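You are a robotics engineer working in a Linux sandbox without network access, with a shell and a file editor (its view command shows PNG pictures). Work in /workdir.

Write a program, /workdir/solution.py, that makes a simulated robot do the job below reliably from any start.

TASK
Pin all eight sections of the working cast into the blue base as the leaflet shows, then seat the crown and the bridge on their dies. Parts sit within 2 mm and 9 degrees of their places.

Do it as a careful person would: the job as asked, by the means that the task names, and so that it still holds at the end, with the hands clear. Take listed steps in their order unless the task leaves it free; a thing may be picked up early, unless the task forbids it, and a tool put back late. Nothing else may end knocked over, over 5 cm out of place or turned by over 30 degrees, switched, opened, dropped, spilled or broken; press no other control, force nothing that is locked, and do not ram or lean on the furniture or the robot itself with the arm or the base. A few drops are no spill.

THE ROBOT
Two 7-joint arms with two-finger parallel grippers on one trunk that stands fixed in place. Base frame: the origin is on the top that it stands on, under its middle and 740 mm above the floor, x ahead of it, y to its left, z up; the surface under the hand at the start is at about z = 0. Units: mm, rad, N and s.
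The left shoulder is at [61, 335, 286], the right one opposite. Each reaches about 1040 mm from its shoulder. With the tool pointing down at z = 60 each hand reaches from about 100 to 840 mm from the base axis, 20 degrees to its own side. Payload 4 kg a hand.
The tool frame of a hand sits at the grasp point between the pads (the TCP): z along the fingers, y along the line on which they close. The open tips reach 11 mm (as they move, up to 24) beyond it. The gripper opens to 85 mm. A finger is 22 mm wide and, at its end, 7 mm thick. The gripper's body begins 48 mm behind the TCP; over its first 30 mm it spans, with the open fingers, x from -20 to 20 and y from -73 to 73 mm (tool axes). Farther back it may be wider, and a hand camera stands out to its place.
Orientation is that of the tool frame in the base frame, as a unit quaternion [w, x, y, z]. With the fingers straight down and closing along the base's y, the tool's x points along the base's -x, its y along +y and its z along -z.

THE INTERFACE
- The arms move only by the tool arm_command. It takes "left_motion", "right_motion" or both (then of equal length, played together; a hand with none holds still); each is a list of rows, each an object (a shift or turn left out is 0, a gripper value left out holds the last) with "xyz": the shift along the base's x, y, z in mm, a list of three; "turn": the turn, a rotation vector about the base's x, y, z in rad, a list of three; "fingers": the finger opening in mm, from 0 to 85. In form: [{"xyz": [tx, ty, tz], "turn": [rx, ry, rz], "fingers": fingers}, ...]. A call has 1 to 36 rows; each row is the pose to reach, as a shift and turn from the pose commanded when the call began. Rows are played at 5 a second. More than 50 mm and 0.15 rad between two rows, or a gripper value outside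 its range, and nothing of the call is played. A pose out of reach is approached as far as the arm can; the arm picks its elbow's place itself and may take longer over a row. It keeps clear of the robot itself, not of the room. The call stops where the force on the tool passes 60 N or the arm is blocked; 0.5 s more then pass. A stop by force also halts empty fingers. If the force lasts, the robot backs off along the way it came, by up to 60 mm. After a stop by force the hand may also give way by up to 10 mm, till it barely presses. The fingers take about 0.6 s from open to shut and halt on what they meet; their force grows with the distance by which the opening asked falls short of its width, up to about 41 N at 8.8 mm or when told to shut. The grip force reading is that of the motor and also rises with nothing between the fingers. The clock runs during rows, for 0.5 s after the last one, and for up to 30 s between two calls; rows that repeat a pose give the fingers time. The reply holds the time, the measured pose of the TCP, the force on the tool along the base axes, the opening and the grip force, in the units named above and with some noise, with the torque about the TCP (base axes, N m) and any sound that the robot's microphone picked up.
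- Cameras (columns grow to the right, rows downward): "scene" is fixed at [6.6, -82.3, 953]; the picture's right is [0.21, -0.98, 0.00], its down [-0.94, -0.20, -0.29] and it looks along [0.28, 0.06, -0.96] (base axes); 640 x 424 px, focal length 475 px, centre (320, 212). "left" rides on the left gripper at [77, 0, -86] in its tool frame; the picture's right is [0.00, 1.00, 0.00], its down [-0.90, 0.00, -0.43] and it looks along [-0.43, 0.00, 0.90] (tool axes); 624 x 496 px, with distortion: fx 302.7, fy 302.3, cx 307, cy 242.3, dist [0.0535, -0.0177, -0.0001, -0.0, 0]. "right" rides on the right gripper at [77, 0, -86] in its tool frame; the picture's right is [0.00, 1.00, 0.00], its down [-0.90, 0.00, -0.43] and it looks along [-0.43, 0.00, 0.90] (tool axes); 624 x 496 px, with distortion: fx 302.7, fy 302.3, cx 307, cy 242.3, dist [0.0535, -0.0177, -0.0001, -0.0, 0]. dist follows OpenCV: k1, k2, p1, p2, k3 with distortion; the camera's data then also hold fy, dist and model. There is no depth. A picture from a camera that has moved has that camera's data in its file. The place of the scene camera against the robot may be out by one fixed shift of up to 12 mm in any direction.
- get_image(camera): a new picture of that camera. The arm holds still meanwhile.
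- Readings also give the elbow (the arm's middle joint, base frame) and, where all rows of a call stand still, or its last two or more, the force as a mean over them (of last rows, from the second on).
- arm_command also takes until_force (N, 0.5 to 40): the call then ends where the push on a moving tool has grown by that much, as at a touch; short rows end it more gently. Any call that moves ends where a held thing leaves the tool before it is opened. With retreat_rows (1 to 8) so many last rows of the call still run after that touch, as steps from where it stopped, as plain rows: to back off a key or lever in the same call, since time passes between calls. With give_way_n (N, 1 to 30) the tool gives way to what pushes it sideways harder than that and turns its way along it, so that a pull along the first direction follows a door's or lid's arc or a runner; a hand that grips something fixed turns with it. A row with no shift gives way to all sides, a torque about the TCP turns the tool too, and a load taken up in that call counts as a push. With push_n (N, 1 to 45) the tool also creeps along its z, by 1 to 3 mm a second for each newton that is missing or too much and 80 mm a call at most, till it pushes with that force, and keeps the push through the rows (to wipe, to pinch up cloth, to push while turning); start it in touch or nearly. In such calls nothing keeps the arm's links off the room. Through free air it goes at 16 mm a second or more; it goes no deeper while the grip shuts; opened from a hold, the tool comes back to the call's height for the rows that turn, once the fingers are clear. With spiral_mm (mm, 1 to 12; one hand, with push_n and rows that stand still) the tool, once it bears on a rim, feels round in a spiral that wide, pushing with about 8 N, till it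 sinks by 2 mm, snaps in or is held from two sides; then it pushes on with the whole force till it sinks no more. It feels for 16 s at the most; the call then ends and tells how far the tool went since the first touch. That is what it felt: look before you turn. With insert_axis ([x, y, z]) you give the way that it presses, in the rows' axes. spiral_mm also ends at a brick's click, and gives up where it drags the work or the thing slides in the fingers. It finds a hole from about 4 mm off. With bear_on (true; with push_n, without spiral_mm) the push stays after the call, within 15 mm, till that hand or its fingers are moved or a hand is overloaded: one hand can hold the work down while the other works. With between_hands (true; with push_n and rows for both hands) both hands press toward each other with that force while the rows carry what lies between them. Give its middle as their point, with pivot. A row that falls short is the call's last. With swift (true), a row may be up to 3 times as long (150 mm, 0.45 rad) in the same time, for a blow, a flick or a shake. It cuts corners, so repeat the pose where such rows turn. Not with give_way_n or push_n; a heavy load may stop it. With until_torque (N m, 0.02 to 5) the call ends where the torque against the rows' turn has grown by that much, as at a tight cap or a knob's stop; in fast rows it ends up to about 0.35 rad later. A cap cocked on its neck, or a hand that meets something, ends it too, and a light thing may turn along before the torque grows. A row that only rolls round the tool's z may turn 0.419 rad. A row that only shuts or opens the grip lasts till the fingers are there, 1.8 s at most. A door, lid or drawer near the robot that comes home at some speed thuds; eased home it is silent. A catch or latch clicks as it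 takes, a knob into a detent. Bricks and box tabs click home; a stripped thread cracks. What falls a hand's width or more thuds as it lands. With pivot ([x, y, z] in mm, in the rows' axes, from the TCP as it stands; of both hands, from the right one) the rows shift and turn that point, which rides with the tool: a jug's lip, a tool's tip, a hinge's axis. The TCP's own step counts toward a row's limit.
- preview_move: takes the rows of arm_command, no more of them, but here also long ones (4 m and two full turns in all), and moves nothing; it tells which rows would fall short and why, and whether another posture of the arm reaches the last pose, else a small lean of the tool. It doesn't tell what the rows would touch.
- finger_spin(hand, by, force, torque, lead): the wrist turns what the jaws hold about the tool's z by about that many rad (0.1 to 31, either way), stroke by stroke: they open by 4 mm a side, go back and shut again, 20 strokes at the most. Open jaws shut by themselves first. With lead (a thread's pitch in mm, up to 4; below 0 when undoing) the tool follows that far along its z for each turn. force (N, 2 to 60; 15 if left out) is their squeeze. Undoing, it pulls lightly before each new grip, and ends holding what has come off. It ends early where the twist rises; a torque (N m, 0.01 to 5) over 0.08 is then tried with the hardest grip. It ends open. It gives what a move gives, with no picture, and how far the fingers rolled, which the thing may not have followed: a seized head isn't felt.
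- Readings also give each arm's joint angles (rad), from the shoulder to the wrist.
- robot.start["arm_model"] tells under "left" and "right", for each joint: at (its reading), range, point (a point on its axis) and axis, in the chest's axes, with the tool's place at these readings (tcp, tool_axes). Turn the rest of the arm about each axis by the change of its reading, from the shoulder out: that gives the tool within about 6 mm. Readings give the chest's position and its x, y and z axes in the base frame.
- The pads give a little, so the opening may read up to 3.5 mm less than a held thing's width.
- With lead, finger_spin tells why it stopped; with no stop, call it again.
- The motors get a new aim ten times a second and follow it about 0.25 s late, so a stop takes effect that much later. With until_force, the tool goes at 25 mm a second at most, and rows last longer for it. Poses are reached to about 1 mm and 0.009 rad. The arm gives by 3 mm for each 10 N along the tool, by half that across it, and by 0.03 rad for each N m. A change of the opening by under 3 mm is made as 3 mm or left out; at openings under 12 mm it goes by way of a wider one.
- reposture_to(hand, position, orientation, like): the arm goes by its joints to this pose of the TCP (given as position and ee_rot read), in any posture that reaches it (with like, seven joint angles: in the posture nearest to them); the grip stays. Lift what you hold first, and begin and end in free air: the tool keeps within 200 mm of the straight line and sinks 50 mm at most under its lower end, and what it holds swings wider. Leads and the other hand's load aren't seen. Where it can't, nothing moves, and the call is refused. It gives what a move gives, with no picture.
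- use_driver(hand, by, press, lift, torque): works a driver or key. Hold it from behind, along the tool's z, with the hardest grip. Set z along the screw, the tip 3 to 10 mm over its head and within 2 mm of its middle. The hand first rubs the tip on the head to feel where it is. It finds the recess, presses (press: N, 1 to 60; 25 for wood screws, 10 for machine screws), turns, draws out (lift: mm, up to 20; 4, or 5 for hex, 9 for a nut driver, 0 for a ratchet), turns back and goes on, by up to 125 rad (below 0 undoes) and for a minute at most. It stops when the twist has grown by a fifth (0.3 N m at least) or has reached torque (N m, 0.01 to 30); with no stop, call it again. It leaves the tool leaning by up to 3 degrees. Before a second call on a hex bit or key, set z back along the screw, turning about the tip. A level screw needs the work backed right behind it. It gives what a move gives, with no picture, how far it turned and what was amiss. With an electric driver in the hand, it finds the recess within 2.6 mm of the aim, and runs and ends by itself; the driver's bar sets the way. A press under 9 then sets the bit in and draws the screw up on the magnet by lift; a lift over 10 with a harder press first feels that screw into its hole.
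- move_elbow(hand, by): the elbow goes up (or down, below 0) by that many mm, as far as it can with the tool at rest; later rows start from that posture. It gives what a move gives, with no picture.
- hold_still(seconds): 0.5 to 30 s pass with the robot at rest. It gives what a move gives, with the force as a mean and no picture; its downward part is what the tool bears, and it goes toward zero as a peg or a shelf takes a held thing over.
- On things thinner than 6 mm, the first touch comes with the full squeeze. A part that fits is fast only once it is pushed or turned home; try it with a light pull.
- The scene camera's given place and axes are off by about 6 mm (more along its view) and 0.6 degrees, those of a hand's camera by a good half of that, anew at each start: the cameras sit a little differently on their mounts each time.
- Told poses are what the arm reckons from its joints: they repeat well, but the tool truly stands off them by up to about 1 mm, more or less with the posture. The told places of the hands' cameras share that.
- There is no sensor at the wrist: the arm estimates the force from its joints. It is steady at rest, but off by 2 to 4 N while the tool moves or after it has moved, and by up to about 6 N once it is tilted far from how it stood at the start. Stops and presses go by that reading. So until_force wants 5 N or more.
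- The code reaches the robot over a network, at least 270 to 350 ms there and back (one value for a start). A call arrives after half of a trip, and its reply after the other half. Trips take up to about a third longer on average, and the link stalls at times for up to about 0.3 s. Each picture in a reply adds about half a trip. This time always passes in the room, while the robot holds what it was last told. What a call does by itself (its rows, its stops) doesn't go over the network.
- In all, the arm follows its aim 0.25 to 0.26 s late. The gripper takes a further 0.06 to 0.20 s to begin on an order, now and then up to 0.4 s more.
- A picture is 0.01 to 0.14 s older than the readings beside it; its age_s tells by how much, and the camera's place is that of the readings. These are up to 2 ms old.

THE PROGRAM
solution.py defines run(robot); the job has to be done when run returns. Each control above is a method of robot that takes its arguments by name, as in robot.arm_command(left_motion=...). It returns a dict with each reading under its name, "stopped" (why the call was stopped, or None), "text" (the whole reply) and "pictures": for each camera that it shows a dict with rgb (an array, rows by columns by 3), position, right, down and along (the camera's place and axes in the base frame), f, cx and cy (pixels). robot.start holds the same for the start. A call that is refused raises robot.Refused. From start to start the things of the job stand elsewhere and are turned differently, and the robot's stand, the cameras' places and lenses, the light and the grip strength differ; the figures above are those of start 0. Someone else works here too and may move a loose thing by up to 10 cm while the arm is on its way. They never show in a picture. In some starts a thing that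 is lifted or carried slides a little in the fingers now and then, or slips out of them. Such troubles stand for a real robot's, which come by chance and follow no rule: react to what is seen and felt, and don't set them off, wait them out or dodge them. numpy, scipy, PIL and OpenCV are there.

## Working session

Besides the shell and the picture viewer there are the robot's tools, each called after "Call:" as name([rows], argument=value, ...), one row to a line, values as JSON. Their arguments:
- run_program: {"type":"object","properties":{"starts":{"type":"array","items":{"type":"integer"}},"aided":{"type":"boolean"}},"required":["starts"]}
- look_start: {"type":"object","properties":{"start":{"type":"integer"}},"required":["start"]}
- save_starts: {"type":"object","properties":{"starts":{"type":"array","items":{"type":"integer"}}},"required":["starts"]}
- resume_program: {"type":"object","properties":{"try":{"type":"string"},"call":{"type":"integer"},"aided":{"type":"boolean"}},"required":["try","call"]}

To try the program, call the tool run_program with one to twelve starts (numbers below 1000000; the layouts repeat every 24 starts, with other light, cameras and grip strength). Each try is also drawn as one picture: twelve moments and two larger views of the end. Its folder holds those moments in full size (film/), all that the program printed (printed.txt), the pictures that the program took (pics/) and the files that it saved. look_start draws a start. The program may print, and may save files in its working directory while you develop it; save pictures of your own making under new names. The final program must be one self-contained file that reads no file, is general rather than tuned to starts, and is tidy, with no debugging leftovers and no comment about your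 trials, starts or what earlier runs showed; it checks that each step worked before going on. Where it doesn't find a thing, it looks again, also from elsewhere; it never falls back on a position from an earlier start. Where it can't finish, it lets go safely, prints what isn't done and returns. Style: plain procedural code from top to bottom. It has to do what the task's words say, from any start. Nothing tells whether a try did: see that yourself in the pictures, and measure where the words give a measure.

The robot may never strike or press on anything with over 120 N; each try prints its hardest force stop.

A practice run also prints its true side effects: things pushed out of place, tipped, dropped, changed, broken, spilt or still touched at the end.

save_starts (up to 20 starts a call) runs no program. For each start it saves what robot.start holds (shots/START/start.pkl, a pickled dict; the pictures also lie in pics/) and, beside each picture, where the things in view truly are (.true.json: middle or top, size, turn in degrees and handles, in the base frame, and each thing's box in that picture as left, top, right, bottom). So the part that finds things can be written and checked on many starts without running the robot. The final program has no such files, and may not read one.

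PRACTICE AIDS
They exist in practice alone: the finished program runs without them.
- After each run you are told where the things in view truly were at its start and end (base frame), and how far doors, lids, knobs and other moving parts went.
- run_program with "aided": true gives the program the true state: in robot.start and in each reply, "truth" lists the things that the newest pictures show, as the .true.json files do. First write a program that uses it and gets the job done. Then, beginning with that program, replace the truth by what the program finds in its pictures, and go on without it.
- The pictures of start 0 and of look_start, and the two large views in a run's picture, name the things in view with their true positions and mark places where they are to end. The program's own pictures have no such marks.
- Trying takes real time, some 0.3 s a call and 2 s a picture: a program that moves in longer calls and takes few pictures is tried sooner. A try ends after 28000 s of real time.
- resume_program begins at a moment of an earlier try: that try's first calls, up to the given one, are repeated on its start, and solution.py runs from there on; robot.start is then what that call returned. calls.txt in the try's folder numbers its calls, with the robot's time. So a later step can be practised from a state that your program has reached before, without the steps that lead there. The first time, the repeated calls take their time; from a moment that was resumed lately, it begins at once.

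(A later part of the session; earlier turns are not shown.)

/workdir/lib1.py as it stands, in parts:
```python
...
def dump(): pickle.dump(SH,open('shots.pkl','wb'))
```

Call:
run_program(starts=[0,1,2,3,4,5,6,7,8,9,10,11], aided=true)

```text
start 0: the program ran to its end; ended at 11 s after 7 calls; force stops 0; side effects: none; picture: runs/012_start0/film.png
truly, at the start (base frame, mm): green-tipped die middle [195.0, 184.0, 23.0], turned -97.0 degrees; incisor section middle [186.0, 132.0, 26.0], turned -97.0 degrees; single molar section middle [183.0, 80.0, 24.0], turned -97.0 degrees; blue-tipped die middle [240.0, 156.0, 23.0], turned -97.0 degrees; zirconia bridge middle [246.0, -199.0, 32.0], turned -80.0 degrees; toothless section middle [254.0, -249.0, 20.0], turned -80.0 degrees; three-tooth section middle [263.0, -300.0, 26.0], turned -80.0 degrees; red-tipped die middle [296.0, -211.0, 23.0], turned -80.0 degrees; two-molar section middle [306.0, -270.0, 24.0], turned -80.0 degrees; leaflet middle [489.0, -43.0, 133.0], turned -87.0 degrees; die holder middle [278.0, -245.0, 17.0], turned -80.0 degrees; die holder middle [213.0, 129.0, 17.0], turned -97.0 degrees; die hardener bottle middle [562.0, -440.0, 55.0], turned -96.0 degrees
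truly, at the end (base frame, mm): green-tipped die middle [195.0, 184.0, 23.0], turned -97.0 degrees; incisor section middle [186.0, 132.0, 26.0], turned -97.0 degrees; single molar section middle [183.0, 80.0, 24.0], turned -97.0 degrees; blue-tipped die middle [240.0, 156.0, 23.0], turned -97.0 degrees; metal crown middle [233.0, 97.0, 32.0], turned -97.0 degrees; zirconia bridge middle [246.0, -199.0, 32.0], turned -80.0 degrees; toothless section middle [254.0, -249.0, 20.0], turned -80.0 degrees; three-tooth section middle [263.0, -300.0, 26.0], turned -80.0 degrees; red-tipped die middle [296.0, -211.0, 23.0], turned -80.0 degrees; two-molar section middle [306.0, -270.0, 24.0], turned -80.0 degrees; die holder middle [213.0, 129.0, 17.0], turned -97.0 degrees; die holder middle [278.0, -245.0, 17.0], turned -80.0 degrees; leaflet middle [489.0, -43.0, 133.0], turned -87.0 degrees
go l [0. 0. 0.]  1.1; go r [0. 0. 1.]  2.2; jump l [-1.  0.  0.]  4.6; jump r [ 0. -0.  0.]  9.1;

start 1: the program ran to its end; ended at 22 s after 7 calls; force stops 0; side effects: none; picture: runs/012_start1/film.png
truly, at the start (base frame, mm): green-tipped die middle [185.0, 392.0, 23.0], turned -54.0 degrees; incisor section middle [213.0, 348.0, 26.0], turned -54.0 degrees; single molar section middle [246.0, 308.0, 24.0], turned -54.0 degrees; blue-tipped die middle [237.0, 403.0, 23.0], turned -54.0 degrees; metal crown middle [272.0, 354.0, 32.0], turned -54.0 degrees; zirconia bridge middle [105.0, 54.0, 32.0], turned -96.0 degrees; three-tooth section middle [94.0, -49.0, 26.0], turned -96.0 degrees; red-tipped die middle [150.0, 28.0, 23.0], turned -96.0 degrees; two-molar section middle [144.0, -32.0, 24.0], turned -96.0 degrees; leaflet middle [495.0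, 172.0, 133.0], turned -94.0 degrees; die holder middle [235.0, 365.0, 17.0], turned -54.0 degrees; die hardener bottle middle [562.0, -140.0, 55.0], turned -96.0 degrees; die holder middle [123.0, 1.0, 17.0], turned -96.0 degrees
truly, at the end (base frame, mm): green-tipped die middle [185.0, 392.0, 23.0], turned -54.0 degrees; incisor section middle [213.0, 348.0, 26.0], turned -54.0 degrees; single molar section middle [246.0, 308.0, 24.0], turned -54.0 degrees; blue-tipped die middle [237.0, 403.0, 23.0], turned -54.0 degrees; metal crown middle [272.0, 354.0, 32.0], turned -54.0 degrees; zirconia bridge middle [105.0, 54.0, 32.0], turned -96.0 degrees; toothless section middle [99.0, 3.0, 20.0], turned -96.0 degrees; three-tooth section middle [94.0, -49.0, 26.0], turned -96.0 degrees; red-tipped die middle [150.0, 28.0, 23.0], turned -96.0 degrees; two-molar section middle [144.0, -32.0, 24.0], turned -96.0 degrees; leaflet middle [495.0, 172.0, 133.0], turned -94.0 degrees
go r [ 0. -0.  0.]  1.2; go l [-0. -0. -0.]  2.6; jump r [-0.  0.  0.]  5.2; jump l [ 0.  0. -0.]  20.5;

start 2: the program ran to its end; ended at 22 s after 7 calls; force stops 0; side effects: none; picture: runs/012_start2/film.png
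truly, at the start (base frame, mm): green-tipped die middle [140.0, -73.0, 23.0], turned -115.0 degrees; single molar section middle [95.0, -167.0, 24.0], turned -115.0 degrees; blue-tipped die middle [174.0, -114.0, 23.0], turned -115.0 degrees; zirconia bridge middle [194.0, -345.0, 32.0], turned -91.0 degrees; toothless section middle [192.0, -396.0, 20.0], turned -91.0 degrees; three-tooth section middle [191.0, -448.0, 26.0], turned -91.0 degrees; red-tipped die middle [241.0, -367.0, 23.0], turned -91.0 degrees; two-molar section middle [240.0, -427.0, 24.0], turned -91.0 degrees; leaflet middle [435.0, -204.0, 133.0], turned -80.0 degrees; die holder middle [217.0, -396.0, 17.0], turned -91.0 degrees; die hardener bottle middle [562.0, -540.0, 55.0], turned -96.0 degrees; dowel pins box middle [542.0, -670.0, 25.0], turned -87.0 degrees
truly, at the end (base frame, mm): green-tipped die middle [140.0, -73.0, 23.0], turned -115.0 degrees; incisor section middle [115.0, -119.0, 26.0], turned -115.0 degrees; single molar section middle [95.0, -167.0, 24.0], turned -115.0 degrees; blue-tipped die middle [174.0, -114.0, 23.0], turned -115.0 degrees; metal crown middle [148.0, -168.0, 32.0], turned -115.0 degrees; zirconia bridge middle [194.0, -345.0, 32.0], turned -91.0 degrees; toothless section middle [192.0, -396.0, 20.0], turned -91.0 degrees; three-tooth section middle [191.0, -448.0, 26.0], turned -91.0 degrees; red-tipped die middle [241.0, -367.0, 23.0], turned -91.0 degrees; two-molar section middle [240.0, -427.0, 24.0], turned -91.0 degrees; leaflet middle [435.0, -204.0, 133.0], turned -80.0 degrees; die holder middle [139.0, -130.0, 17.0], turned -115.0 degrees
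go l [ 0.  0. -0.]  0.9; go r [-0.  0.  1.]  2.0; jump l [0. 0. 0.]  4.9; jump r [-0. -0.  0.]  20.8;

start 3: the program ran to its end; ended at 22 s after 7 calls; force stops 0; side effects: none; picture: runs/012_start3/film.png
truly, at the start (base frame, mm): green-tipped die middle [190.0, 129.0, 23.0], turned -119.0 degrees; incisor section middle [163.0, 84.0, 26.0], turned -119.0 degrees; single molar section middle [140.0, 38.0, 24.0], turned -119.0 degrees; blue-tipped die middle [222.0, 87.0, 23.0], turned -119.0 degrees; metal crown middle [193.0, 34.0, 32.0], turned -119.0 degrees; zirconia bridge middle [156.0, -306.0, 32.0], turned -95.0 degrees; red-tipped die middle [201.0, -332.0, 23.0], turned -95.0 degrees; two-molar section middle [195.0, -391.0, 24.0], turned -95.0 degrees; dowel pins box middle [492.0, -620.0, 25.0], turned -87.0 degrees; die hardener bottle middle [512.0, -490.0, 55.0], turned -96.0 degrees; leaflet middle [393.0, -213.0, 133.0], turned -91.0 degrees
truly, at the end (base frame, mm): green-tipped die middle [190.0, 129.0, 23.0], turned -119.0 degrees; incisor section middle [163.0, 84.0, 26.0], turned -119.0 degrees; single molar section middle [140.0, 38.0, 24.0], turned -119.0 degrees; blue-tipped die middle [222.0, 87.0, 23.0], turned -119.0 degrees; metal crown middle [193.0, 34.0, 32.0], turned -119.0 degrees; zirconia bridge middle [156.0, -306.0, 32.0], turned -95.0 degrees; toothless section middle [151.0, -357.0, 20.0], turned -95.0 degrees; three-tooth section middle [145.0, -409.0, 26.0], turned -95.0 degrees; red-tipped die middle [201.0, -332.0, 23.0], turned -95.0 degrees; two-molar section middle [195.0, -391.0, 24.0], turned -95.0 degrees; leaflet middle [393.0, -213.0, 133.0], turned -91.0 degrees; die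 holder middle [186.0, 72.0, 17.0], turned -119.0 degrees
go l [-0.  0. -0.]  0.9; go r [0. 0. 0.]  2.2; jump l [-0. -0.  0.]  5.3; jump r [ 0.  0. -0.]  20.1;

start 4: the program ran to its end; ended at 22 s after 7 calls; force stops 0; side effects: none; picture: runs/012_start4/film.png
truly, at the start (base frame, mm): green-tipped die middle [37.0, -123.0, 23.0], turned -41.0 degrees; incisor section middle [75.0, -160.0, 26.0], turned -41.0 degrees; single molar section middle [116.0, -192.0, 24.0], turned -41.0 degrees; blue-tipped die middle [85.0, -102.0, 23.0], turned -41.0 degrees; metal crown middle [131.0, -141.0, 32.0], turned -41.0 degrees; zirconia bridge middle [280.0, -409.0, 32.0], turned -10.0 degrees; toothless section middle [330.0, -418.0, 20.0], turned -10.0 degrees; three-tooth section middle [382.0, -427.0, 26.0], turned -10.0 degrees; red-tipped die middle [309.0, -365.0, 23.0], turned -10.0 degrees; two-molar section middle [368.0, -376.0, 24.0], turned -10.0 degrees; leaflet middle [383.0, -87.0, 133.0], turned -58.0 degrees; die holder middle [335.0, -394.0, 17.0], turned -10.0 degrees; die hardener bottle middle [708.0, -197.0, 55.0], turned -51.0 degrees
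truly, at the end (base frame, mm): green-tipped die middle [37.0, -123.0, 23.0], turned -41.0 degrees; incisor section middle [75.0, -160.0, 26.0], turned -41.0 degrees; single molar section middle [116.0, -192.0, 24.0], turned -41.0 degrees; blue-tipped die middle [85.0, -102.0, 23.0], turned -41.0 degrees; metal crown middle [131.0, -141.0, 32.0], turned -41.0 degrees; zirconia bridge middle [280.0, -409.0, 32.0], turned -10.0 degrees; toothless section middle [330.0, -418.0, 20.0], turned -10.0 degrees; three-tooth section middle [382.0, -427.0, 26.0], turned -10.0 degrees; red-tipped die middle [309.0, -365.0, 23.0], turned -10.0 degrees; two-molar section middle [368.0, -376.0, 24.0], turned -10.0 degrees; leaflet middle [383.0, -87.0, 133.0], turned -58.0 degrees; die holder middle [92.0, -139.0, 17.0], turned -41.0 degrees
go l [-0.  0.  0.]  0.9; go r [0. 0. 0.]  1.9; jump l [-0.  1.  0.]  5.3; jump r [ 0.  0. -0.]  20.6;

start 5: the program ran to its end; ended at 22 s after 7 calls; force stops 0; side effects: none; picture: runs/012_start5/film.png
truly, at the start (base frame, mm): incisor section middle [51.0, -168.0, 26.0], turned -42.0 degrees; single molar section middle [91.0, -200.0, 24.0], turned -42.0 degrees; blue-tipped die middle [62.0, -110.0, 23.0], turned -42.0 degrees; zirconia bridge middle [199.0, -327.0, 32.0], turned -40.0 degrees; toothless section middle [238.0, -360.0, 20.0], turned -40.0 degrees; three-tooth section middle [278.0, -394.0, 26.0], turned -40.0 degrees; red-tipped die middle [246.0, -304.0, 23.0], turned -40.0 degrees; two-molar section middle [292.0, -343.0, 24.0], turned -40.0 degrees; leaflet middle [332.0, 23.0, 133.0], turned -38.0 degrees; die holder middle [254.0, -342.0, 17.0], turned -40.0 degrees; die hardener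 bottle middle [708.0, -197.0, 55.0], turned -51.0 degrees
truly, at the end (base frame, mm): incisor section middle [51.0, -168.0, 26.0], turned -42.0 degrees; single molar section middle [91.0, -200.0, 24.0], turned -42.0 degrees; blue-tipped die middle [62.0, -110.0, 23.0], turned -42.0 degrees; metal crown middle [107.0, -150.0, 32.0], turned -42.0 degrees; zirconia bridge middle [199.0, -327.0, 32.0], turned -40.0 degrees; toothless section middle [238.0, -360.0, 20.0], turned -40.0 degrees; three-tooth section middle [278.0, -394.0, 26.0], turned -40.0 degrees; red-tipped die middle [246.0, -304.0, 23.0], turned -40.0 degrees; two-molar section middle [292.0, -343.0, 24.0], turned -40.0 degrees; leaflet middle [332.0, 23.0, 133.0], turned -38.0 degrees; die holder middle [254.0, -342.0, 17.0], turned -40.0 degrees; die holder middle [68.0, -147.0, 17.0], turned -42.0 degrees
go l [ 0.  0. -0.]  0.9; go r [ 0. -0.  0.]  2.1; jump l [ 0.  0. -0.]  5.4; jump r [-0.  0. -0.]  20.5;

start 6: the program ran to its end; ended at 11 s after 7 calls; force stops 0; side effects: none; picture: runs/012_start6/film.png
truly, at the start (base frame, mm): green-tipped die middle [199.0, 170.0, 23.0], turned -101.0 degrees; incisor section middle [186.0, 120.0, 26.0], turned -101.0 degrees; single molar section middle [179.0, 68.0, 24.0], turned -101.0 degrees; zirconia bridge middle [91.0, -121.0, 32.0], turned -89.0 degrees; three-tooth section middle [92.0, -224.0, 26.0], turned -89.0 degrees; red-tipped die middle [139.0, -141.0, 23.0], turned -89.0 degrees; two-molar section middle [140.0, -201.0, 24.0], turned -89.0 degrees; leaflet middle [461.0, -131.0, 133.0], turned -99.0 degrees; die hardener bottle middle [562.0, -440.0, 55.0], turned -96.0 degrees; die holder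 middle [213.0, 115.0, 17.0], turned -101.0 degrees; dowel pins box middle [542.0, -570.0, 25.0], turned -87.0 degrees
truly, at the end (base frame, mm): green-tipped die middle [199.0, 170.0, 23.0], turned -101.0 degrees; incisor section middle [186.0, 120.0, 26.0], turned -101.0 degrees; single molar section middle [179.0, 68.0, 24.0], turned -101.0 degrees; blue-tipped die middle [242.0, 140.0, 23.0], turned -101.0 degrees; metal crown middle [230.0, 81.0, 32.0], turned -101.0 degrees; zirconia bridge middle [91.0, -121.0, 32.0], turned -89.0 degrees; toothless section middle [92.0, -172.0, 20.0], turned -89.0 degrees; three-tooth section middle [92.0, -224.0, 26.0], turned -89.0 degrees; red-tipped die middle [139.0, -141.0, 23.0], turned -89.0 degrees; two-molar section middle [140.0, -201.0, 24.0], turned -89.0 degrees; leaflet middle [461.0, -131.0, 133.0], turned -99.0 degrees; die holder middle [213.0, 115.0, 17.0], turned -101.0 degrees; die holder middle [116.0, -171.0, 17.0], turned -89.0 degrees
go l [-0.  0.  1.]  1.1; go r [-0. -1.  1.]  2.7; jump l [-0. -0. -0.]  5.5; jump r [-0. -0. -0.]  9.3;

start 7: the program ran to its end; ended at 23 s after 7 calls; force stops 0; side effects: none; picture: runs/012_start7/film.png
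truly, at the start (base frame, mm): green-tipped die middle [75.0, -53.0, 23.0], turned -77.0 degrees; incisor section middle [84.0, -104.0, 26.0], turned -77.0 degrees; single molar section middle [98.0, -154.0, 24.0], turned -77.0 degrees; blue-tipped die middle [127.0, -64.0, 23.0], turned -77.0 degrees; zirconia bridge middle [352.0, -330.0, 32.0], turned -31.0 degrees; toothless section middle [396.0, -357.0, 20.0], turned -31.0 degrees; three-tooth section middle [441.0, -384.0, 26.0], turned -31.0 degrees; red-tipped die middle [395.0, -300.0, 23.0], turned -31.0 degrees; two-molar section middle [446.0, -331.0, 24.0], turned -31.0 degrees; leaflet middle [388.0, -32.0, 133.0], turned -45.0 degrees; die holder middle [408.0, -336.0, 17.0], turned -31.0 degrees; die hardener bottle middle [709.0, -197.0, 55.0], turned -51.0 degrees
truly, at the end (base frame, mm): green-tipped die middle [75.0, -53.0, 23.0], turned -77.0 degrees; incisor section middle [84.0, -104.0, 26.0], turned -77.0 degrees; single molar section middle [98.0, -154.0, 24.0], turned -77.0 degrees; blue-tipped die middle [127.0, -64.0, 23.0], turned -77.0 degrees; metal crown middle [140.0, -122.0, 32.0], turned -77.0 degrees; zirconia bridge middle [352.0, -330.0, 32.0], turned -31.0 degrees; toothless section middle [396.0, -357.0, 20.0], turned -31.0 degrees; three-tooth section middle [441.0, -384.0, 26.0], turned -31.0 degrees; red-tipped die middle [395.0, -300.0, 23.0], turned -31.0 degrees; two-molar section middle [446.0, -331.0, 24.0], turned -31.0 degrees; leaflet middle [388.0, -32.0, 133.0], turned -45.0 degrees; die holder middle [110.0, -98.0, 17.0], turned -77.0 degrees
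go l [-1. -0. -1.]  0.9; go r [0. 0. 0.]  2.4; jump l [-0.  1. -1.]  6.0; jump r [-0.  0. -0.]  21.3;

start 8: the program ran to its end; ended at 22 s after 7 calls; force stops 0; side effects: none; picture: runs/012_start8/film.png
truly, at the start (base frame, mm): green-tipped die middle [164.0, -23.0, 23.0], turned -73.0 degrees; incisor section middle [176.0, -73.0, 26.0], turned -73.0 degrees; single molar section middle [194.0, -122.0, 24.0], turned -73.0 degrees; blue-tipped die middle [216.0, -30.0, 23.0], turned -73.0 degrees; metal crown middle [234.0, -87.0, 32.0], turned -73.0 degrees; zirconia bridge middle [262.0, -308.0, 32.0], turned -114.0 degrees; toothless section middle [241.0, -355.0, 20.0], turned -114.0 degrees; three-tooth section middle [219.0, -402.0, 26.0], turned -114.0 degrees; red-tipped die middle [297.0, -347.0, 23.0], turned -114.0 degrees; two-molar section middle [272.0, -401.0, 24.0], turned -114.0 degrees; die hardener bottle middle [562.0, -540.0, 55.0], turned -96.0 degrees; dowel pins box middle [542.0, -670.0, 25.0], turned -87.0 degrees; leaflet middle [466.0, -237.0, 133.0], turned -87.0 degrees; die holder middle [263.0, -364.0, 17.0], turned -114.0 degrees; die holder middle [202.0, -65.0, 17.0], turned -73.0 degrees
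truly, at the end (base frame, mm): green-tipped die middle [164.0, -23.0, 23.0], turned -73.0 degrees; incisor section middle [176.0, -73.0, 26.0], turned -73.0 degrees; single molar section middle [194.0, -122.0, 24.0], turned -73.0 degrees; blue-tipped die middle [216.0, -30.0, 23.0], turned -73.0 degrees; metal crown middle [234.0, -87.0, 32.0], turned -73.0 degrees; zirconia bridge middle [262.0, -308.0, 32.0], turned -114.0 degrees; toothless section middle [241.0, -355.0, 20.0], turned -114.0 degrees; three-tooth section middle [219.0, -402.0, 26.0], turned -114.0 degrees; red-tipped die middle [297.0, -347.0, 23.0], turned -114.0 degrees; two-molar section middle [272.0, -401.0, 24.0], turned -114.0 degrees; leaflet middle [466.0, -237.0, 133.0], turned -87.0 degrees; die holder middle [202.0, -65.0, 17.0], turned -73.0 degrees
go l [-0. -0. -0.]  0.9; go r [0. 0. 0.]  2.4; jump l [-0.  0. -0.]  5.6; jump r [ 0.  0. -0.]  20.8;

start 9: the program ran to its end; ended at 24 s after 7 calls; force stops 0; side effects: none; picture: runs/012_start9/film.png
truly, at the start (base frame, mm): green-tipped die middle [166.0, 69.0, 23.0], turned -114.0 degrees; incisor section middle [143.0, 23.0, 26.0], turned -113.0 degrees; single molar section middle [124.0, -26.0, 24.0], turned -114.0 degrees; zirconia bridge middle [166.0, -358.0, 32.0], turned -87.0 degrees; toothless section middle [168.0, -409.0, 20.0], turned -87.0 degrees; red-tipped die middle [215.0, -376.0, 23.0], turned -87.0 degrees; two-molar section middle [217.0, -436.0, 24.0], turned -87.0 degrees; leaflet middle [434.0, -195.0, 133.0], turned -99.0 degrees; die hardener bottle middle [562.0, -540.0, 55.0], turned -96.0 degrees; die holder middle [192.0, -407.0, 17.0], turned -87.0 degrees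; dowel pins box middle [542.0, -670.0, 25.0], turned -87.0 degrees
truly, at the end (base frame, mm): green-tipped die middle [166.0, 69.0, 23.0], turned -114.0 degrees; incisor section middle [143.0, 23.0, 26.0], turned -113.0 degrees; single molar section middle [124.0, -26.0, 24.0], turned -114.0 degrees; blue-tipped die middle [201.0, 30.0, 23.0], turned -114.0 degrees; metal crown middle [177.0, -25.0, 32.0], turned -114.0 degrees; zirconia bridge middle [166.0, -358.0, 32.0], turned -87.0 degrees; toothless section middle [168.0, -409.0, 20.0], turned -87.0 degrees; three-tooth section middle [170.0, -461.0, 26.0], turned -87.0 degrees; red-tipped die middle [215.0, -376.0, 23.0], turned -87.0 degrees; two-molar section middle [217.0, -436.0, 24.0], turned -87.0 degrees; leaflet middle [434.0, -195.0, 133.0], turned -99.0 degrees; die holder middle [167.0, 12.0, 17.0], turned -114.0 degrees
go l [ -1.  -0. -33.]  1.5; go r [-0.  0.  0.]  2.7; jump l [-0.  0.  0.]  7.7; jump r [ 0. -1. -0.]  22.6;

start 10: the program ran to its end; ended at 22 s after 7 calls; force stops 0; side effects: none; picture: runs/012_start10/film.png
truly, at the start (base frame, mm): green-tipped die middle [208.0, 14.0, 23.0], turned -71.0 degrees; incisor section middle [222.0, -36.0, 26.0], turned -71.0 degrees; single molar section middle [242.0, -84.0, 24.0], turned -71.0 degrees; blue-tipped die middle [260.0, 9.0, 23.0], turned -71.0 degrees; metal crown middle [280.0, -47.0, 32.0], turned -71.0 degrees; zirconia bridge middle [207.0, -392.0, 32.0], turned -68.0 degrees; toothless section middle [226.0, -439.0, 20.0], turned -68.0 degrees; red-tipped die middle [259.0, -393.0, 23.0], turned -68.0 degrees; die hardener bottle middle [562.0, -540.0, 55.0], turned -96.0 degrees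; dowel pins box middle [542.0, -670.0, 25.0], turned -87.0 degrees; leaflet middle [460.0, -234.0, 133.0], turned -97.0 degrees; die holder middle [248.0, -430.0, 17.0], turned -68.0 degrees; die holder middle [248.0, -27.0, 17.0], turned -71.0 degrees
truly, at the end (base frame, mm): green-tipped die middle [208.0, 14.0, 23.0], turned -71.0 degrees; incisor section middle [222.0, -36.0, 26.0], turned -71.0 degrees; single molar section middle [242.0, -84.0, 24.0], turned -71.0 degrees; blue-tipped die middle [260.0, 9.0, 23.0], turned -71.0 degrees; metal crown middle [280.0, -47.0, 32.0], turned -71.0 degrees; zirconia bridge middle [207.0, -392.0, 32.0], turned -68.0 degrees; toothless section middle [226.0, -439.0, 20.0], turned -68.0 degrees; three-tooth section middle [246.0, -487.0, 26.0], turned -68.0 degrees; red-tipped die middle [259.0, -393.0, 23.0], turned -68.0 degrees; two-molar section middle [282.0, -448.0, 24.0], turned -68.0 degrees; leaflet middle [460.0, -234.0, 133.0], turned -97.0 degrees; die holder middle [248.0, -27.0, 17.0], turned -71.0 degrees
go l [ 0.  0. -0.]  1.0; go r [-0. -0.  0.]  2.3; jump l [-0.  0. -0.]  5.3; jump r [ 0.  0. -0.]  20.4;

start 11: the program ran to its end; ended at 22 s after 7 calls; force stops 0; side effects: none; picture: runs/012_start11/film.png
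truly, at the start (base frame, mm): green-tipped die middle [66.0, -105.0, 23.0], turned -12.0 degrees; incisor section middle [117.0, -119.0, 26.0], turned -12.0 degrees; single molar section middle [168.0, -127.0, 24.0], turned -12.0 degrees; blue-tipped die middle [97.0, -63.0, 23.0], turned -12.0 degrees; metal crown middle [156.0, -75.0, 32.0], turned -12.0 degrees; zirconia bridge middle [215.0, -420.0, 32.0], turned -11.0 degrees; toothless section middle [265.0, -430.0, 20.0], turned -11.0 degrees; three-tooth section middle [317.0, -440.0, 26.0], turned -11.0 degrees; red-tipped die middle [245.0, -377.0, 23.0], turned -11.0 degrees; two-molar section middle [304.0, -388.0, 24.0], turned -11.0 degrees; leaflet middle [379.0, -29.0, 133.0], turned -47.0 degrees; die holder middle [270.0, -406.0, 17.0], turned -11.0 degrees; die hardener bottle middle [709.0, -197.0, 55.0], turned -51.0 degrees
truly, at the end (base frame, mm): green-tipped die middle [66.0, -105.0, 23.0], turned -12.0 degrees; incisor section middle [117.0, -119.0, 26.0], turned -12.0 degrees; single molar section middle [168.0, -127.0, 24.0], turned -12.0 degrees; blue-tipped die middle [97.0, -63.0, 23.0], turned -12.0 degrees; metal crown middle [156.0, -75.0, 32.0], turned -12.0 degrees; zirconia bridge middle [215.0, -420.0, 32.0], turned -11.0 degrees; toothless section middle [265.0, -430.0, 20.0], turned -11.0 degrees; three-tooth section middle [317.0, -440.0, 26.0], turned -11.0 degrees; red-tipped die middle [245.0, -377.0, 23.0], turned -11.0 degrees; two-molar section middle [304.0, -388.0, 24.0], turned -11.0 degrees; leaflet middle [379.0, -29.0, 133.0], turned -47.0 degrees; die holder middle [122.0, -92.0, 17.0], turned -12.0 degrees
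go l [-0.  0. -0.]  0.9; go r [0. 0. 0.]  2.4; jump l [ 0. -0. -0.]  5.3; jump r [ 0. -0.  0.]  20.6;
```

Call:
run_program(starts=[12,13,14,15,16,17,18,19,20,21,22,23], aided=true)

```text
start 12: the program ran to its end; ended at 22 s after 7 calls; force stops 0; side effects: none; picture: runs/013_start12/film.png
truly, at the start (base frame, mm): green-tipped die middle [129.0, -9.0, 23.0], turned -69.0 degrees; incisor section middle [145.0, -59.0, 26.0], turned -69.0 degrees; single molar section middle [167.0, -106.0, 24.0], turned -69.0 degrees; blue-tipped die middle [182.0, -12.0, 23.0], turned -69.0 degrees; zirconia bridge middle [223.0, -327.0, 32.0], turned -9.0 degrees; toothless section middle [273.0, -336.0, 20.0], turned -9.0 degrees; three-tooth section middle [325.0, -344.0, 26.0], turned -9.0 degrees; red-tipped die middle [252.0, -283.0, 23.0], turned -9.0 degrees; two-molar section middle [311.0, -293.0, 24.0], turned -9.0 degrees; leaflet middle [422.0, -30.0, 133.0], turned -43.0 degrees; die hardener bottle middle [709.0, -197.0, 55.0], turned -51.0 degrees; die holder middle [277.0, -312.0, 17.0], turned -9.0 degrees
truly, at the end (base frame, mm): green-tipped die middle [129.0, -9.0, 23.0], turned -69.0 degrees; incisor section middle [145.0, -59.0, 26.0], turned -69.0 degrees; single molar section middle [167.0, -106.0, 24.0], turned -69.0 degrees; blue-tipped die middle [182.0, -12.0, 23.0], turned -69.0 degrees; metal crown middle [204.0, -68.0, 32.0], turned -69.0 degrees; zirconia bridge middle [223.0, -327.0, 32.0], turned -9.0 degrees; toothless section middle [273.0, -336.0, 20.0], turned -9.0 degrees; three-tooth section middle [325.0, -344.0, 26.0], turned -9.0 degrees; red-tipped die middle [252.0, -283.0, 23.0],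 turned -9.0 degrees; two-molar section middle [311.0, -293.0, 24.0], turned -9.0 degrees; leaflet middle [422.0, -30.0, 133.0], turned -43.0 degrees; die holder middle [171.0, -49.0, 17.0], turned -69.0 degrees; die holder middle [277.0, -312.0, 17.0], turned -9.0 degrees
go l [ 0. -0.  0.]  0.9; go r [0. 0. 1.]  1.9; jump l [-0. -0.  0.]  5.1; jump r [-1.  0. -0.]  20.1;

start 13: the program ran to its end; ended at 24 s after 7 calls; force stops 0; side effects: none; picture: runs/013_start13/film.png
truly, at the start (base frame, mm): green-tipped die middle [242.0, 13.0, 23.0], turned -117.0 degrees; incisor section middle [215.0, -32.0, 26.0], turned -117.0 degrees; single molar section middle [194.0, -79.0, 24.0], turned -117.0 degrees; blue-tipped die middle [274.0, -28.0, 23.0], turned -117.0 degrees; metal crown middle [247.0, -82.0, 32.0], turned -117.0 degrees; zirconia bridge middle [219.0, -362.0, 32.0], turned -89.0 degrees; toothless section middle [220.0, -413.0, 20.0], turned -89.0 degrees; three-tooth section middle [221.0, -466.0, 26.0], turned -89.0 degrees; red-tipped die middle [268.0, -383.0, 23.0], turned -89.0 degrees; two-molar section middle [268.0, -442.0, 24.0], turned -89.0 degrees; leaflet middle [467.0, -238.0, 133.0], turned -93.0 degrees; die hardener bottle middle [562.0, -540.0, 55.0], turned -96.0 degrees; dowel pins box middle [542.0, -670.0, 25.0], turned -87.0 degrees; die holder middle [244.0, -413.0, 17.0], turned -89.0 degrees; die holder middle [240.0, -44.0, 17.0], turned -117.0 degrees
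truly, at the end (base frame, mm): green-tipped die middle [242.0, 13.0, 23.0], turned -117.0 degrees; incisor section middle [215.0, -32.0, 26.0], turned -117.0 degrees; single molar section middle [194.0, -79.0, 24.0], turned -117.0 degrees; blue-tipped die middle [274.0, -28.0, 23.0], turned -117.0 degrees; metal crown middle [247.0, -82.0, 32.0], turned -117.0 degrees; zirconia bridge middle [219.0, -362.0, 32.0], turned -89.0 degrees; toothless section middle [220.0, -413.0, 20.0], turned -89.0 degrees; three-tooth section middle [221.0, -466.0, 26.0], turned -89.0 degrees; red-tipped die middle [268.0, -383.0, 23.0], turned -89.0 degrees; two-molar section middle [268.0, -442.0, 24.0], turned -89.0 degrees; leaflet middle [467.0, -238.0, 133.0], turned -93.0 degrees; die holder middle [240.0, -44.0, 17.0], turned -117.0 degrees
go l [ 0. -0.  1.]  1.4; go r [0. 0. 0.]  2.6; jump l [ 0. -0.  0.]  7.0; jump r [-0. -0. -0.]  22.3;

start 14: the program ran to its end; ended at 22 s after 7 calls; force stops 0; side effects: none; picture: runs/013_start14/film.png
truly, at the start (base frame, mm): green-tipped die middle [191.0, 110.0, 23.0], turned -83.0 degrees; incisor section middle [194.0, 58.0, 26.0], turned -83.0 degrees; single molar section middle [203.0, 7.0, 24.0], turned -83.0 degrees; blue-tipped die middle [241.0, 94.0, 23.0], turned -83.0 degrees; zirconia bridge middle [217.0, -253.0, 32.0], turned -126.0 degrees; three-tooth section middle [157.0, -337.0, 26.0], turned -126.0 degrees; red-tipped die middle [244.0, -298.0, 23.0], turned -126.0 degrees; two-molar section middle [209.0, -347.0, 24.0], turned -126.0 degrees; die hardener bottle middle [512.0, -490.0, 55.0], turned -96.0 degrees; dowel pins box middle [492.0, -620.0, 25.0], turned -87.0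 degrees; leaflet middle [458.0, -199.0, 133.0], turned -89.0 degrees; die holder middle [221.0, 62.0, 17.0], turned -83.0 degrees; die holder middle [207.0, -309.0, 17.0], turned -126.0 degrees
truly, at the end (base frame, mm): green-tipped die middle [191.0, 110.0, 23.0], turned -83.0 degrees; incisor section middle [194.0, 58.0, 26.0], turned -83.0 degrees; single molar section middle [203.0, 7.0, 24.0], turned -83.0 degrees; blue-tipped die middle [241.0, 94.0, 23.0], turned -83.0 degrees; metal crown middle [248.0, 35.0, 32.0], turned -83.0 degrees; zirconia bridge middle [217.0, -253.0, 32.0], turned -126.0 degrees; toothless section middle [187.0, -295.0, 20.0], turned -126.0 degrees; three-tooth section middle [157.0, -337.0, 26.0], turned -126.0 degrees; red-tipped die middle [244.0, -298.0, 23.0], turned -126.0 degrees; two-molar section middle [209.0, -347.0, 24.0], turned -126.0 degrees; leaflet middle [458.0, -199.0, 133.0], turned -89.0 degrees; die holder middle [221.0, 62.0, 17.0], turned -83.0 degrees; die holder middle [207.0, -309.0, 17.0], turned -126.0 degrees
go l [ 0. -0. -0.]  0.9; go r [-0.  0.  1.]  1.9; jump l [-0.  0.  0.]  4.6; jump r [-0.  0.  0.]  20.0;

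start 15: the program ran to its end; ended at 23 s after 7 calls; force stops 0; side effects: none; picture: runs/013_start15/film.png
truly, at the start (base frame, mm): green-tipped die middle [131.0, -39.0, 23.0], turned -100.0 degrees; incisor section middle [119.0, -90.0, 26.0], turned -100.0 degrees; single molar section middle [113.0, -142.0, 24.0], turned -100.0 degrees; zirconia bridge middle [289.0, -341.0, 32.0], turned -96.0 degrees; toothless section middle [284.0, -392.0, 20.0], turned -96.0 degrees; three-tooth section middle [279.0, -444.0, 26.0], turned -96.0 degrees; red-tipped die middle [335.0, -367.0, 23.0], turned -96.0 degrees; two-molar section middle [329.0, -427.0, 24.0], turned -96.0 degrees; leaflet middle [490.0, -189.0, 133.0], turned -93.0 degrees; die holder middle [308.0, -395.0, 17.0], turned -96.0 degrees; die hardener bottle middle [562.0, -540.0, 55.0], turned -96.0 degrees; die holder middle [146.0, -95.0, 17.0], turned -100.0 degrees; dowel pins box middle [542.0, -670.0, 25.0], turned -87.0 degrees
truly, at the end (base frame, mm): green-tipped die middle [131.0, -39.0, 23.0], turned -100.0 degrees; incisor section middle [119.0, -90.0, 26.0], turned -100.0 degrees; single molar section middle [113.0, -142.0, 24.0], turned -100.0 degrees; blue-tipped die middle [174.0, -69.0, 23.0], turned -100.0 degrees; metal crown middle [164.0, -129.0, 32.0], turned -100.0 degrees; zirconia bridge middle [289.0, -341.0, 32.0], turned -96.0 degrees; toothless section middle [284.0, -392.0, 20.0], turned -96.0 degrees; three-tooth section middle [279.0, -444.0, 26.0], turned -96.0 degrees; red-tipped die middle [335.0, -367.0, 23.0], turned -96.0 degrees; two-molar section middle [329.0, -427.0, 24.0], turned -96.0 degrees; leaflet middle [490.0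, -189.0, 133.0], turned -93.0 degrees; die holder middle [146.0, -95.0, 17.0], turned -100.0 degrees
go l [0. 1. 0.]  1.1; go r [ 0. -0.  0.]  2.2; jump l [-0.  0.  0.]  5.7; jump r [ 0.  0. -0.]  21.6;

start 16: the program ran to its end; ended at 23 s after 7 calls; force stops 0; side effects: none; picture: runs/013_start16/film.png
truly, at the start (base frame, mm): green-tipped die middle [85.0, -145.0, 23.0], turned -71.0 degrees; incisor section middle [99.0, -196.0, 26.0], turned -71.0 degrees; single molar section middle [119.0, -244.0, 24.0], turned -71.0 degrees; blue-tipped die middle [138.0, -151.0, 23.0], turned -71.0 degrees; metal crown middle [157.0, -207.0, 32.0], turned -71.0 degrees; zirconia bridge middle [310.0, -313.0, 32.0], turned -13.0 degrees; toothless section middle [360.0, -324.0, 20.0], turned -13.0 degrees; three-tooth section middle [411.0, -336.0, 26.0], turned -13.0 degrees; red-tipped die middle [341.0, -271.0, 23.0], turned -13.0 degrees; two-molar section middle [400.0, -284.0, 24.0], turned -13.0 degrees; leaflet middle [367.0, -19.0, 133.0], turned -48.0 degrees; die holder middle [365.0, -301.0, 17.0], turned -13.0 degrees; die hardener bottle middle [709.0, -197.0, 55.0], turned -51.0 degrees
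truly, at the end (base frame, mm): green-tipped die middle [85.0, -145.0, 23.0], turned -71.0 degrees; incisor section middle [99.0, -196.0, 26.0], turned -71.0 degrees; single molar section middle [119.0, -244.0, 24.0], turned -71.0 degrees; blue-tipped die middle [138.0, -151.0, 23.0], turned -71.0 degrees; metal crown middle [157.0, -207.0, 32.0], turned -71.0 degrees; zirconia bridge middle [310.0, -313.0, 32.0], turned -13.0 degrees; toothless section middle [360.0, -324.0, 20.0], turned -13.0 degrees; three-tooth section middle [411.0, -336.0, 26.0], turned -13.0 degrees; red-tipped die middle [341.0, -271.0, 23.0], turned -13.0 degrees; two-molar section middle [400.0, -284.0, 24.0], turned -13.0 degrees; leaflet middle [367.0, -19.0, 133.0], turned -48.0 degrees; die holder middle [125.0, -187.0, 17.0], turned -71.0 degrees; die holder middle [365.0, -301.0, 17.0], turned -13.0 degrees
go l [-0. -0.  0.]  0.9; go r [-0.  1.  1.]  2.5; jump l [0. 0. 0.]  5.5; jump r [ 0. -0.  0.]  20.5;

start 17: the program ran to its end; ended at 21 s after 7 calls; force stops 0; side effects: none; picture: runs/013_start17/film.png
truly, at the start (base frame, mm): green-tipped die middle [111.0, 102.0, 23.0], turned -92.0 degrees; incisor section middle [106.0, 49.0, 26.0], turned -92.0 degrees; single molar section middle [107.0, -2.0, 24.0], turned -92.0 degrees; zirconia bridge middle [162.0, -194.0, 32.0], turned -101.0 degrees; toothless section middle [152.0, -244.0, 20.0], turned -101.0 degrees; three-tooth section middle [142.0, -295.0, 26.0], turned -101.0 degrees; red-tipped die middle [205.0, -224.0, 23.0], turned -101.0 degrees; two-molar section middle [193.0, -282.0, 24.0], turned -101.0 degrees; leaflet middle [465.0, -47.0, 133.0], turned -105.0 degrees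; die hardener bottle middle [562.0, -440.0, 55.0], turned -96.0 degrees; dowel pins box middle [542.0, -570.0, 25.0], turned -87.0 degrees; die holder middle [176.0, -249.0, 17.0], turned -101.0 degrees
truly, at the end (base frame, mm): green-tipped die middle [111.0, 102.0, 23.0], turned -92.0 degrees; incisor section middle [106.0, 49.0, 26.0], turned -92.0 degrees; single molar section middle [107.0, -2.0, 24.0], turned -92.0 degrees; blue-tipped die middle [158.0, 78.0, 23.0], turned -92.0 degrees; metal crown middle [156.0, 18.0, 32.0], turned -92.0 degrees; zirconia bridge middle [162.0, -194.0, 32.0], turned -101.0 degrees; toothless section middle [152.0, -244.0, 20.0], turned -101.0 degrees; three-tooth section middle [142.0, -295.0, 26.0], turned -101.0 degrees; red-tipped die middle [205.0, -224.0, 23.0], turned -101.0 degrees; two-molar section middle [193.0, -282.0, 24.0], turned -101.0 degrees; leaflet middle [465.0, -47.0, 133.0], turned -105.0 degrees; die holder middle [176.0, -249.0, 17.0], turned -101.0 degrees; die holder middle [133.0, 49.0, 17.0], turned -92.0 degrees
go l [0. 0. 0.]  1.1; go r [0. 1. 0.]  2.4; jump l [-0. -0.  0.]  5.0; jump r [ 0.  0. -0.]  19.4;

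start 18: the program ran to its end; ended at 23 s after 7 calls; force stops 0; side effects: none; picture: runs/013_start18/film.png
truly, at the start (base frame, mm): green-tipped die middle [235.0, 474.0, 23.0], turned -76.0 degrees; incisor section middle [245.0, 423.0, 26.0], turned -76.0 degrees; single molar section middle [261.0, 373.0, 24.0], turned -76.0 degrees; blue-tipped die middle [287.0, 465.0, 23.0], turned -76.0 degrees; metal crown middle [302.0, 406.0, 32.0], turned -76.0 degrees; zirconia bridge middle [220.0, 112.0, 32.0], turned -120.0 degrees; toothless section middle [194.0, 68.0, 20.0], turned -120.0 degrees; three-tooth section middle [168.0, 23.0, 26.0], turned -120.0 degrees; red-tipped die middle [251.0, 70.0, 23.0], turned -120.0 degrees; two-molar section middle [220.0, 18.0, 24.0], turned -120.0 degrees; leaflet middle [477.0, 187.0, 133.0], turned -81.0 degrees; die holder middle [215.0, 56.0, 17.0], turned -120.0 degrees; die hardener bottle middle [562.0, -140.0, 55.0], turned -96.0 degrees; die holder middle [271.0, 430.0, 17.0], turned -76.0 degrees; dowel pins box middle [542.0, -270.0, 25.0], turned -87.0 degrees
truly, at the end (base frame, mm): green-tipped die middle [235.0, 474.0, 23.0], turned -76.0 degrees; incisor section middle [245.0, 423.0, 26.0], turned -76.0 degrees; single molar section middle [261.0, 373.0, 24.0], turned -76.0 degrees; blue-tipped die middle [287.0, 465.0, 23.0], turned -76.0 degrees; metal crown middle [302.0, 406.0, 32.0], turned -76.0 degrees; zirconia bridge middle [220.0, 112.0, 32.0], turned -120.0 degrees; toothless section middle [194.0, 68.0, 20.0], turned -120.0 degrees; three-tooth section middle [168.0, 23.0, 26.0], turned -120.0 degrees; red-tipped die middle [251.0, 70.0, 23.0],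 turned -120.0 degrees; two-molar section middle [220.0, 18.0, 24.0], turned -120.0 degrees; leaflet middle [477.0, 187.0, 133.0], turned -81.0 degrees; die holder middle [215.0, 56.0, 17.0], turned -120.0 degrees
go r [-0. -0.  0.]  1.6; go l [0. 0. 1.]  2.8; jump r [ 0. -0.  0.]  5.4; jump l [ 1.  0. -0.]  20.9;

start 19: the program ran to its end; ended at 22 s after 7 calls; force stops 0; side effects: none; picture: runs/013_start19/film.png
truly, at the start (base frame, mm): green-tipped die middle [186.0, 64.0, 23.0], turned -129.0 degrees; incisor section middle [151.0, 25.0, 26.0], turned -129.0 degrees; single molar section middle [121.0, -17.0, 24.0], turned -129.0 degrees; zirconia bridge middle [134.0, -173.0, 32.0], turned -60.0 degrees; toothless section middle [159.0, -217.0, 20.0], turned -60.0 degrees; three-tooth section middle [185.0, -262.0, 26.0], turned -60.0 degrees; red-tipped die middle [185.0, -167.0, 23.0], turned -60.0 degrees; two-molar section middle [215.0, -219.0, 24.0], turned -60.0 degrees; leaflet middle [491.0, 9.0, 133.0], turned -93.0 degrees; dowel pins box middle [542.0, -570.0, 25.0], turned -87.0 degrees; die hardener bottle middle [562.0, -440.0, 55.0], turned -96.0 degrees
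truly, at the end (base frame, mm): green-tipped die middle [186.0, 64.0, 23.0], turned -129.0 degrees; incisor section middle [151.0, 25.0, 26.0], turned -129.0 degrees; single molar section middle [121.0, -17.0, 24.0], turned -129.0 degrees; blue-tipped die middle [209.0, 17.0, 23.0], turned -129.0 degrees; metal crown middle [172.0, -30.0, 32.0], turned -129.0 degrees; zirconia bridge middle [134.0, -173.0, 32.0], turned -60.0 degrees; toothless section middle [159.0, -217.0, 20.0], turned -60.0 degrees; three-tooth section middle [185.0, -262.0, 26.0], turned -60.0 degrees; red-tipped die middle [185.0, -167.0, 23.0], turned -60.0 degrees; two-molar section middle [215.0, -219.0, 24.0], turned -60.0 degrees; die holder middle [180.0, -205.0, 17.0], turned -60.0 degrees; leaflet middle [491.0, 9.0, 133.0], turned -93.0 degrees; die holder middle [172.0, 8.0, 17.0], turned -129.0 degrees
go l [ 0. -0. -0.]  1.3; go r [-0.  0. -0.]  2.5; jump l [ 0.  0. -0.]  6.0; jump r [0. 0. 0.]  20.9;

start 20: the program ran to its end; ended at 22 s after 7 calls; force stops 0; side effects: none; picture: runs/013_start20/film.png
truly, at the start (base frame, mm): green-tipped die middle [239.0, 416.0, 23.0], turned -73.0 degrees; incisor section middle [252.0, 366.0, 26.0], turned -73.0 degrees; single molar section middle [269.0, 317.0, 24.0], turned -73.0 degrees; blue-tipped die middle [292.0, 409.0, 23.0], turned -73.0 degrees; metal crown middle [309.0, 352.0, 32.0], turned -73.0 degrees; zirconia bridge middle [148.0, 65.0, 32.0], turned -94.0 degrees; toothless section middle [144.0, 15.0, 20.0], turned -94.0 degrees; three-tooth section middle [140.0, -38.0, 26.0], turned -94.0 degrees; red-tipped die middle [194.0, 41.0, 23.0], turned -94.0 degrees; two-molar section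 middle [190.0, -19.0, 24.0], turned -94.0 degrees; leaflet middle [484.0, 153.0, 133.0], turned -85.0 degrees; die holder middle [277.0, 373.0, 17.0], turned -73.0 degrees; die hardener bottle middle [562.0, -140.0, 55.0], turned -96.0 degrees; die holder middle [168.0, 13.0, 17.0], turned -94.0 degrees
truly, at the end (base frame, mm): green-tipped die middle [239.0, 416.0, 23.0], turned -73.0 degrees; incisor section middle [252.0, 366.0, 26.0], turned -73.0 degrees; single molar section middle [269.0, 317.0, 24.0], turned -73.0 degrees; blue-tipped die middle [292.0, 409.0, 23.0], turned -73.0 degrees; metal crown middle [309.0, 352.0, 32.0], turned -73.0 degrees; zirconia bridge middle [148.0, 65.0, 32.0], turned -94.0 degrees; toothless section middle [144.0, 15.0, 20.0], turned -94.0 degrees; three-tooth section middle [140.0, -38.0, 26.0], turned -94.0 degrees; red-tipped die middle [194.0, 41.0, 23.0], turned -94.0 degrees; two-molar section middle [190.0, -19.0, 24.0], turned -94.0 degrees; leaflet middle [484.0, 153.0, 133.0], turned -85.0 degrees; die holder middle [168.0, 13.0, 17.0], turned -94.0 degrees
go r [-0.  0.  0.]  1.0; go l [ 0. -0.  0.]  2.3; jump r [-0. -1.  1.]  4.9; jump l [0. 0. 0.]  20.5;

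start 21: the program ran to its end; ended at 22 s after 7 calls; force stops 0; side effects: none; picture: runs/013_start21/film.png
truly, at the start (base frame, mm): green-tipped die middle [113.0, 45.0, 23.0], turned -97.0 degrees; incisor section middle [104.0, -7.0, 26.0], turned -97.0 degrees; single molar section middle [100.0, -59.0, 24.0], turned -97.0 degrees; zirconia bridge middle [282.0, -308.0, 32.0], turned -115.0 degrees; three-tooth section middle [238.0, -402.0, 26.0], turned -115.0 degrees; red-tipped die middle [316.0, -348.0, 23.0], turned -115.0 degrees; two-molar section middle [291.0, -402.0, 24.0], turned -115.0 degrees; die hardener bottle middle [562.0, -540.0, 55.0], turned -96.0 degrees; dowel pins box middle [542.0, -670.0, 25.0], turned -87.0 degrees; leaflet middle [468.0, -200.0, 133.0], turned -90.0 degrees; die holder middle [282.0, -365.0, 17.0], turned -115.0 degrees
truly, at the end (base frame, mm): green-tipped die middle [113.0, 45.0, 23.0], turned -97.0 degrees; incisor section middle [104.0, -7.0, 26.0], turned -97.0 degrees; single molar section middle [100.0, -59.0, 24.0], turned -97.0 degrees; blue-tipped die middle [158.0, 17.0, 23.0], turned -97.0 degrees; metal crown middle [151.0, -42.0, 32.0], turned -97.0 degrees; zirconia bridge middle [282.0, -308.0, 32.0], turned -115.0 degrees; toothless section middle [260.0, -355.0, 20.0], turned -115.0 degrees; three-tooth section middle [238.0, -402.0, 26.0], turned -115.0 degrees; red-tipped die middle [316.0, -348.0, 23.0], turned -115.0 degrees; two-molar section middle [291.0, -402.0, 24.0], turned -115.0 degrees; leaflet middle [468.0, -200.0, 133.0], turned -90.0 degrees
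go l [ 0. -0.  0.]  0.9; go r [-1.  0.  1.]  2.2; jump l [ 0.  0. -0.]  5.1; jump r [ 0. -0.  0.]  19.9;

start 22: the program ran to its end; ended at 22 s after 7 calls; force stops 0; side effects: none; picture: runs/013_start22/film.png
truly, at the start (base frame, mm): green-tipped die middle [301.0, 449.0, 23.0], turned -121.0 degrees; incisor section middle [272.0, 405.0, 26.0], turned -121.0 degrees; single molar section middle [248.0, 359.0, 24.0], turned -121.0 degrees; blue-tipped die middle [331.0, 405.0, 23.0], turned -121.0 degrees; metal crown middle [300.0, 354.0, 32.0], turned -121.0 degrees; zirconia bridge middle [125.0, 99.0, 32.0], turned -90.0 degrees; three-tooth section middle [124.0, -4.0, 26.0], turned -90.0 degrees; red-tipped die middle [173.0, 78.0, 23.0], turned -90.0 degrees; two-molar section middle [172.0, 18.0, 24.0], turned -90.0 degrees; leaflet middle [510.0, 144.0, 133.0], turned -89.0 degrees; die holder middle [295.0, 392.0, 17.0], turned -121.0 degrees; die hardener bottle middle [562.0, -140.0, 55.0], turned -96.0 degrees; die holder middle [149.0, 48.0, 17.0], turned -90.0 degrees
truly, at the end (base frame, mm): green-tipped die middle [301.0, 449.0, 23.0], turned -121.0 degrees; incisor section middle [272.0, 405.0, 26.0], turned -121.0 degrees; single molar section middle [248.0, 359.0, 24.0], turned -121.0 degrees; blue-tipped die middle [331.0, 405.0, 23.0], turned -121.0 degrees; metal crown middle [300.0, 354.0, 32.0], turned -121.0 degrees; zirconia bridge middle [125.0, 99.0, 32.0], turned -90.0 degrees; toothless section middle [124.0, 48.0, 20.0], turned -90.0 degrees; three-tooth section middle [124.0, -4.0, 26.0], turned -90.0 degrees; red-tipped die middle [173.0, 78.0, 23.0], turned -90.0 degrees; two-molar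 section middle [172.0, 18.0, 24.0], turned -90.0 degrees; leaflet middle [510.0, 144.0, 133.0], turned -89.0 degrees; die holder middle [149.0, 48.0, 17.0], turned -90.0 degrees
go r [ 0.  0. -0.]  1.1; go l [ 0. -0.  1.]  2.1; jump r [ 0.  0. -0.]  4.6; jump l [ 0.  1. -0.]  20.1;

start 23: the program ran to its end; ended at 25 s after 7 calls; force stops 0; side effects: none; picture: runs/013_start23/film.png
truly, at the start (base frame, mm): green-tipped die middle [18.0, -121.0, 23.0], turned -37.0 degrees; incisor section middle [58.0, -155.0, 26.0], turned -37.0 degrees; single molar section middle [101.0, -184.0, 24.0], turned -37.0 degrees; blue-tipped die middle [64.0, -96.0, 23.0], turned -37.0 degrees; metal crown middle [112.0, -132.0, 32.0], turned -37.0 degrees; zirconia bridge middle [353.0, -320.0, 32.0], turned -53.0 degrees; toothless section middle [384.0, -361.0, 20.0], turned -53.0 degrees; three-tooth section middle [416.0, -403.0, 26.0], turned -53.0 degrees; red-tipped die middle [404.0, -308.0, 23.0], turned -53.0 degrees; two-molar section middle [440.0, -356.0, 24.0], turned -53.0 degrees; leaflet middle [381.0, 7.0, 133.0], turned -37.0 degrees; die holder middle [403.0, -346.0, 17.0], turned -53.0 degrees; die hardener bottle middle [708.0, -197.0, 55.0], turned -51.0 degrees; dowel pins box middle [786.0, -303.0, 25.0], turned -42.0 degrees
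truly, at the end (base frame, mm): green-tipped die middle [18.0, -121.0, 23.0], turned -37.0 degrees; incisor section middle [58.0, -155.0, 26.0], turned -37.0 degrees; single molar section middle [101.0, -184.0, 24.0], turned -37.0 degrees; blue-tipped die middle [64.0, -96.0, 23.0], turned -37.0 degrees; metal crown middle [112.0, -132.0, 32.0], turned -37.0 degrees; zirconia bridge middle [353.0, -320.0, 32.0], turned -53.0 degrees; toothless section middle [384.0, -361.0, 20.0], turned -53.0 degrees; three-tooth section middle [416.0, -403.0, 26.0], turned -53.0 degrees; red-tipped die middle [404.0, -308.0, 23.0], turned -53.0 degrees; two-molar section middle [440.0, -356.0, 24.0], turned -53.0 degrees; leaflet middle [381.0, 7.0, 133.0], turned -37.0 degrees; die holder middle [74.0, -133.0, 17.0], turned -37.0 degrees
go l [-0.  1. -8.]  1.5; go r [ 0. -0.  0.]  2.8; jump l [-0.  1.  0.]  7.6; jump r [0. 0. 0.]  22.9;
```

```bash
cd /workdir && cat > mksurvey.py <<'EOF'
import pickle,json,glob,cv2,numpy as np
D={}
for i in range(24):
    d=f'runs/{12 if i<12 else 13:03d}_start{i}'
    S=pickle.load(open(d+'/shots.pkl','rb'))
    T={}
    for s in S:
        for t in s[2].get('truth',[]): T[(t['name'],tuple(t['centre']))]=t
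    for t in pickle.load(open(f'shots/{i}/start.pkl','rb')).get('truth',[]): T[(t['name'],tuple(t['centre']))]=t
    D[i]=dict(pics={s[1]:s[2]['pictures'][s[1]] for s in S},truth=list(T.values()))
pickle.dump(D,open('survey.pkl','wb'))
print(D[0]['truth'][:2])
ims=[]
for i in (0,1,4,5,10,17,18,23):
    for h in('left','right'):
        m=cv2.resize(D[i]['pics'][h]['rgb'][::-1,::-1,::-1],None,fx=.75,fy=.75,interpolation=cv2.INTER_AREA); cv2.putText(m,str(i),(3,20),0,.7,(0,0,255),2); ims.append(m)
cv2.imwrite('v/a.png',np.vstack([np.hstack(ims[i:i+4]) for i in range(0,16,4)]))
EOF
python mksurvey.py
```

```text
[{'name': 'green-tipped die', 'centre': [195.0, 184.0, 23.0], 'size': [12.0, 15.0, 32.0], 'yaw': -97.0, 'tilt': 0, 'foot_top_z': [7.0, 39.0]}, {'name': 'incisor section', 'centre': [186.0, 132.0, 26.0], 'size': [49.0, 22.0, 37.0], 'yaw': -97.0, 'tilt': 0, 'foot_top_z': [7.0, 44.0]}]
```

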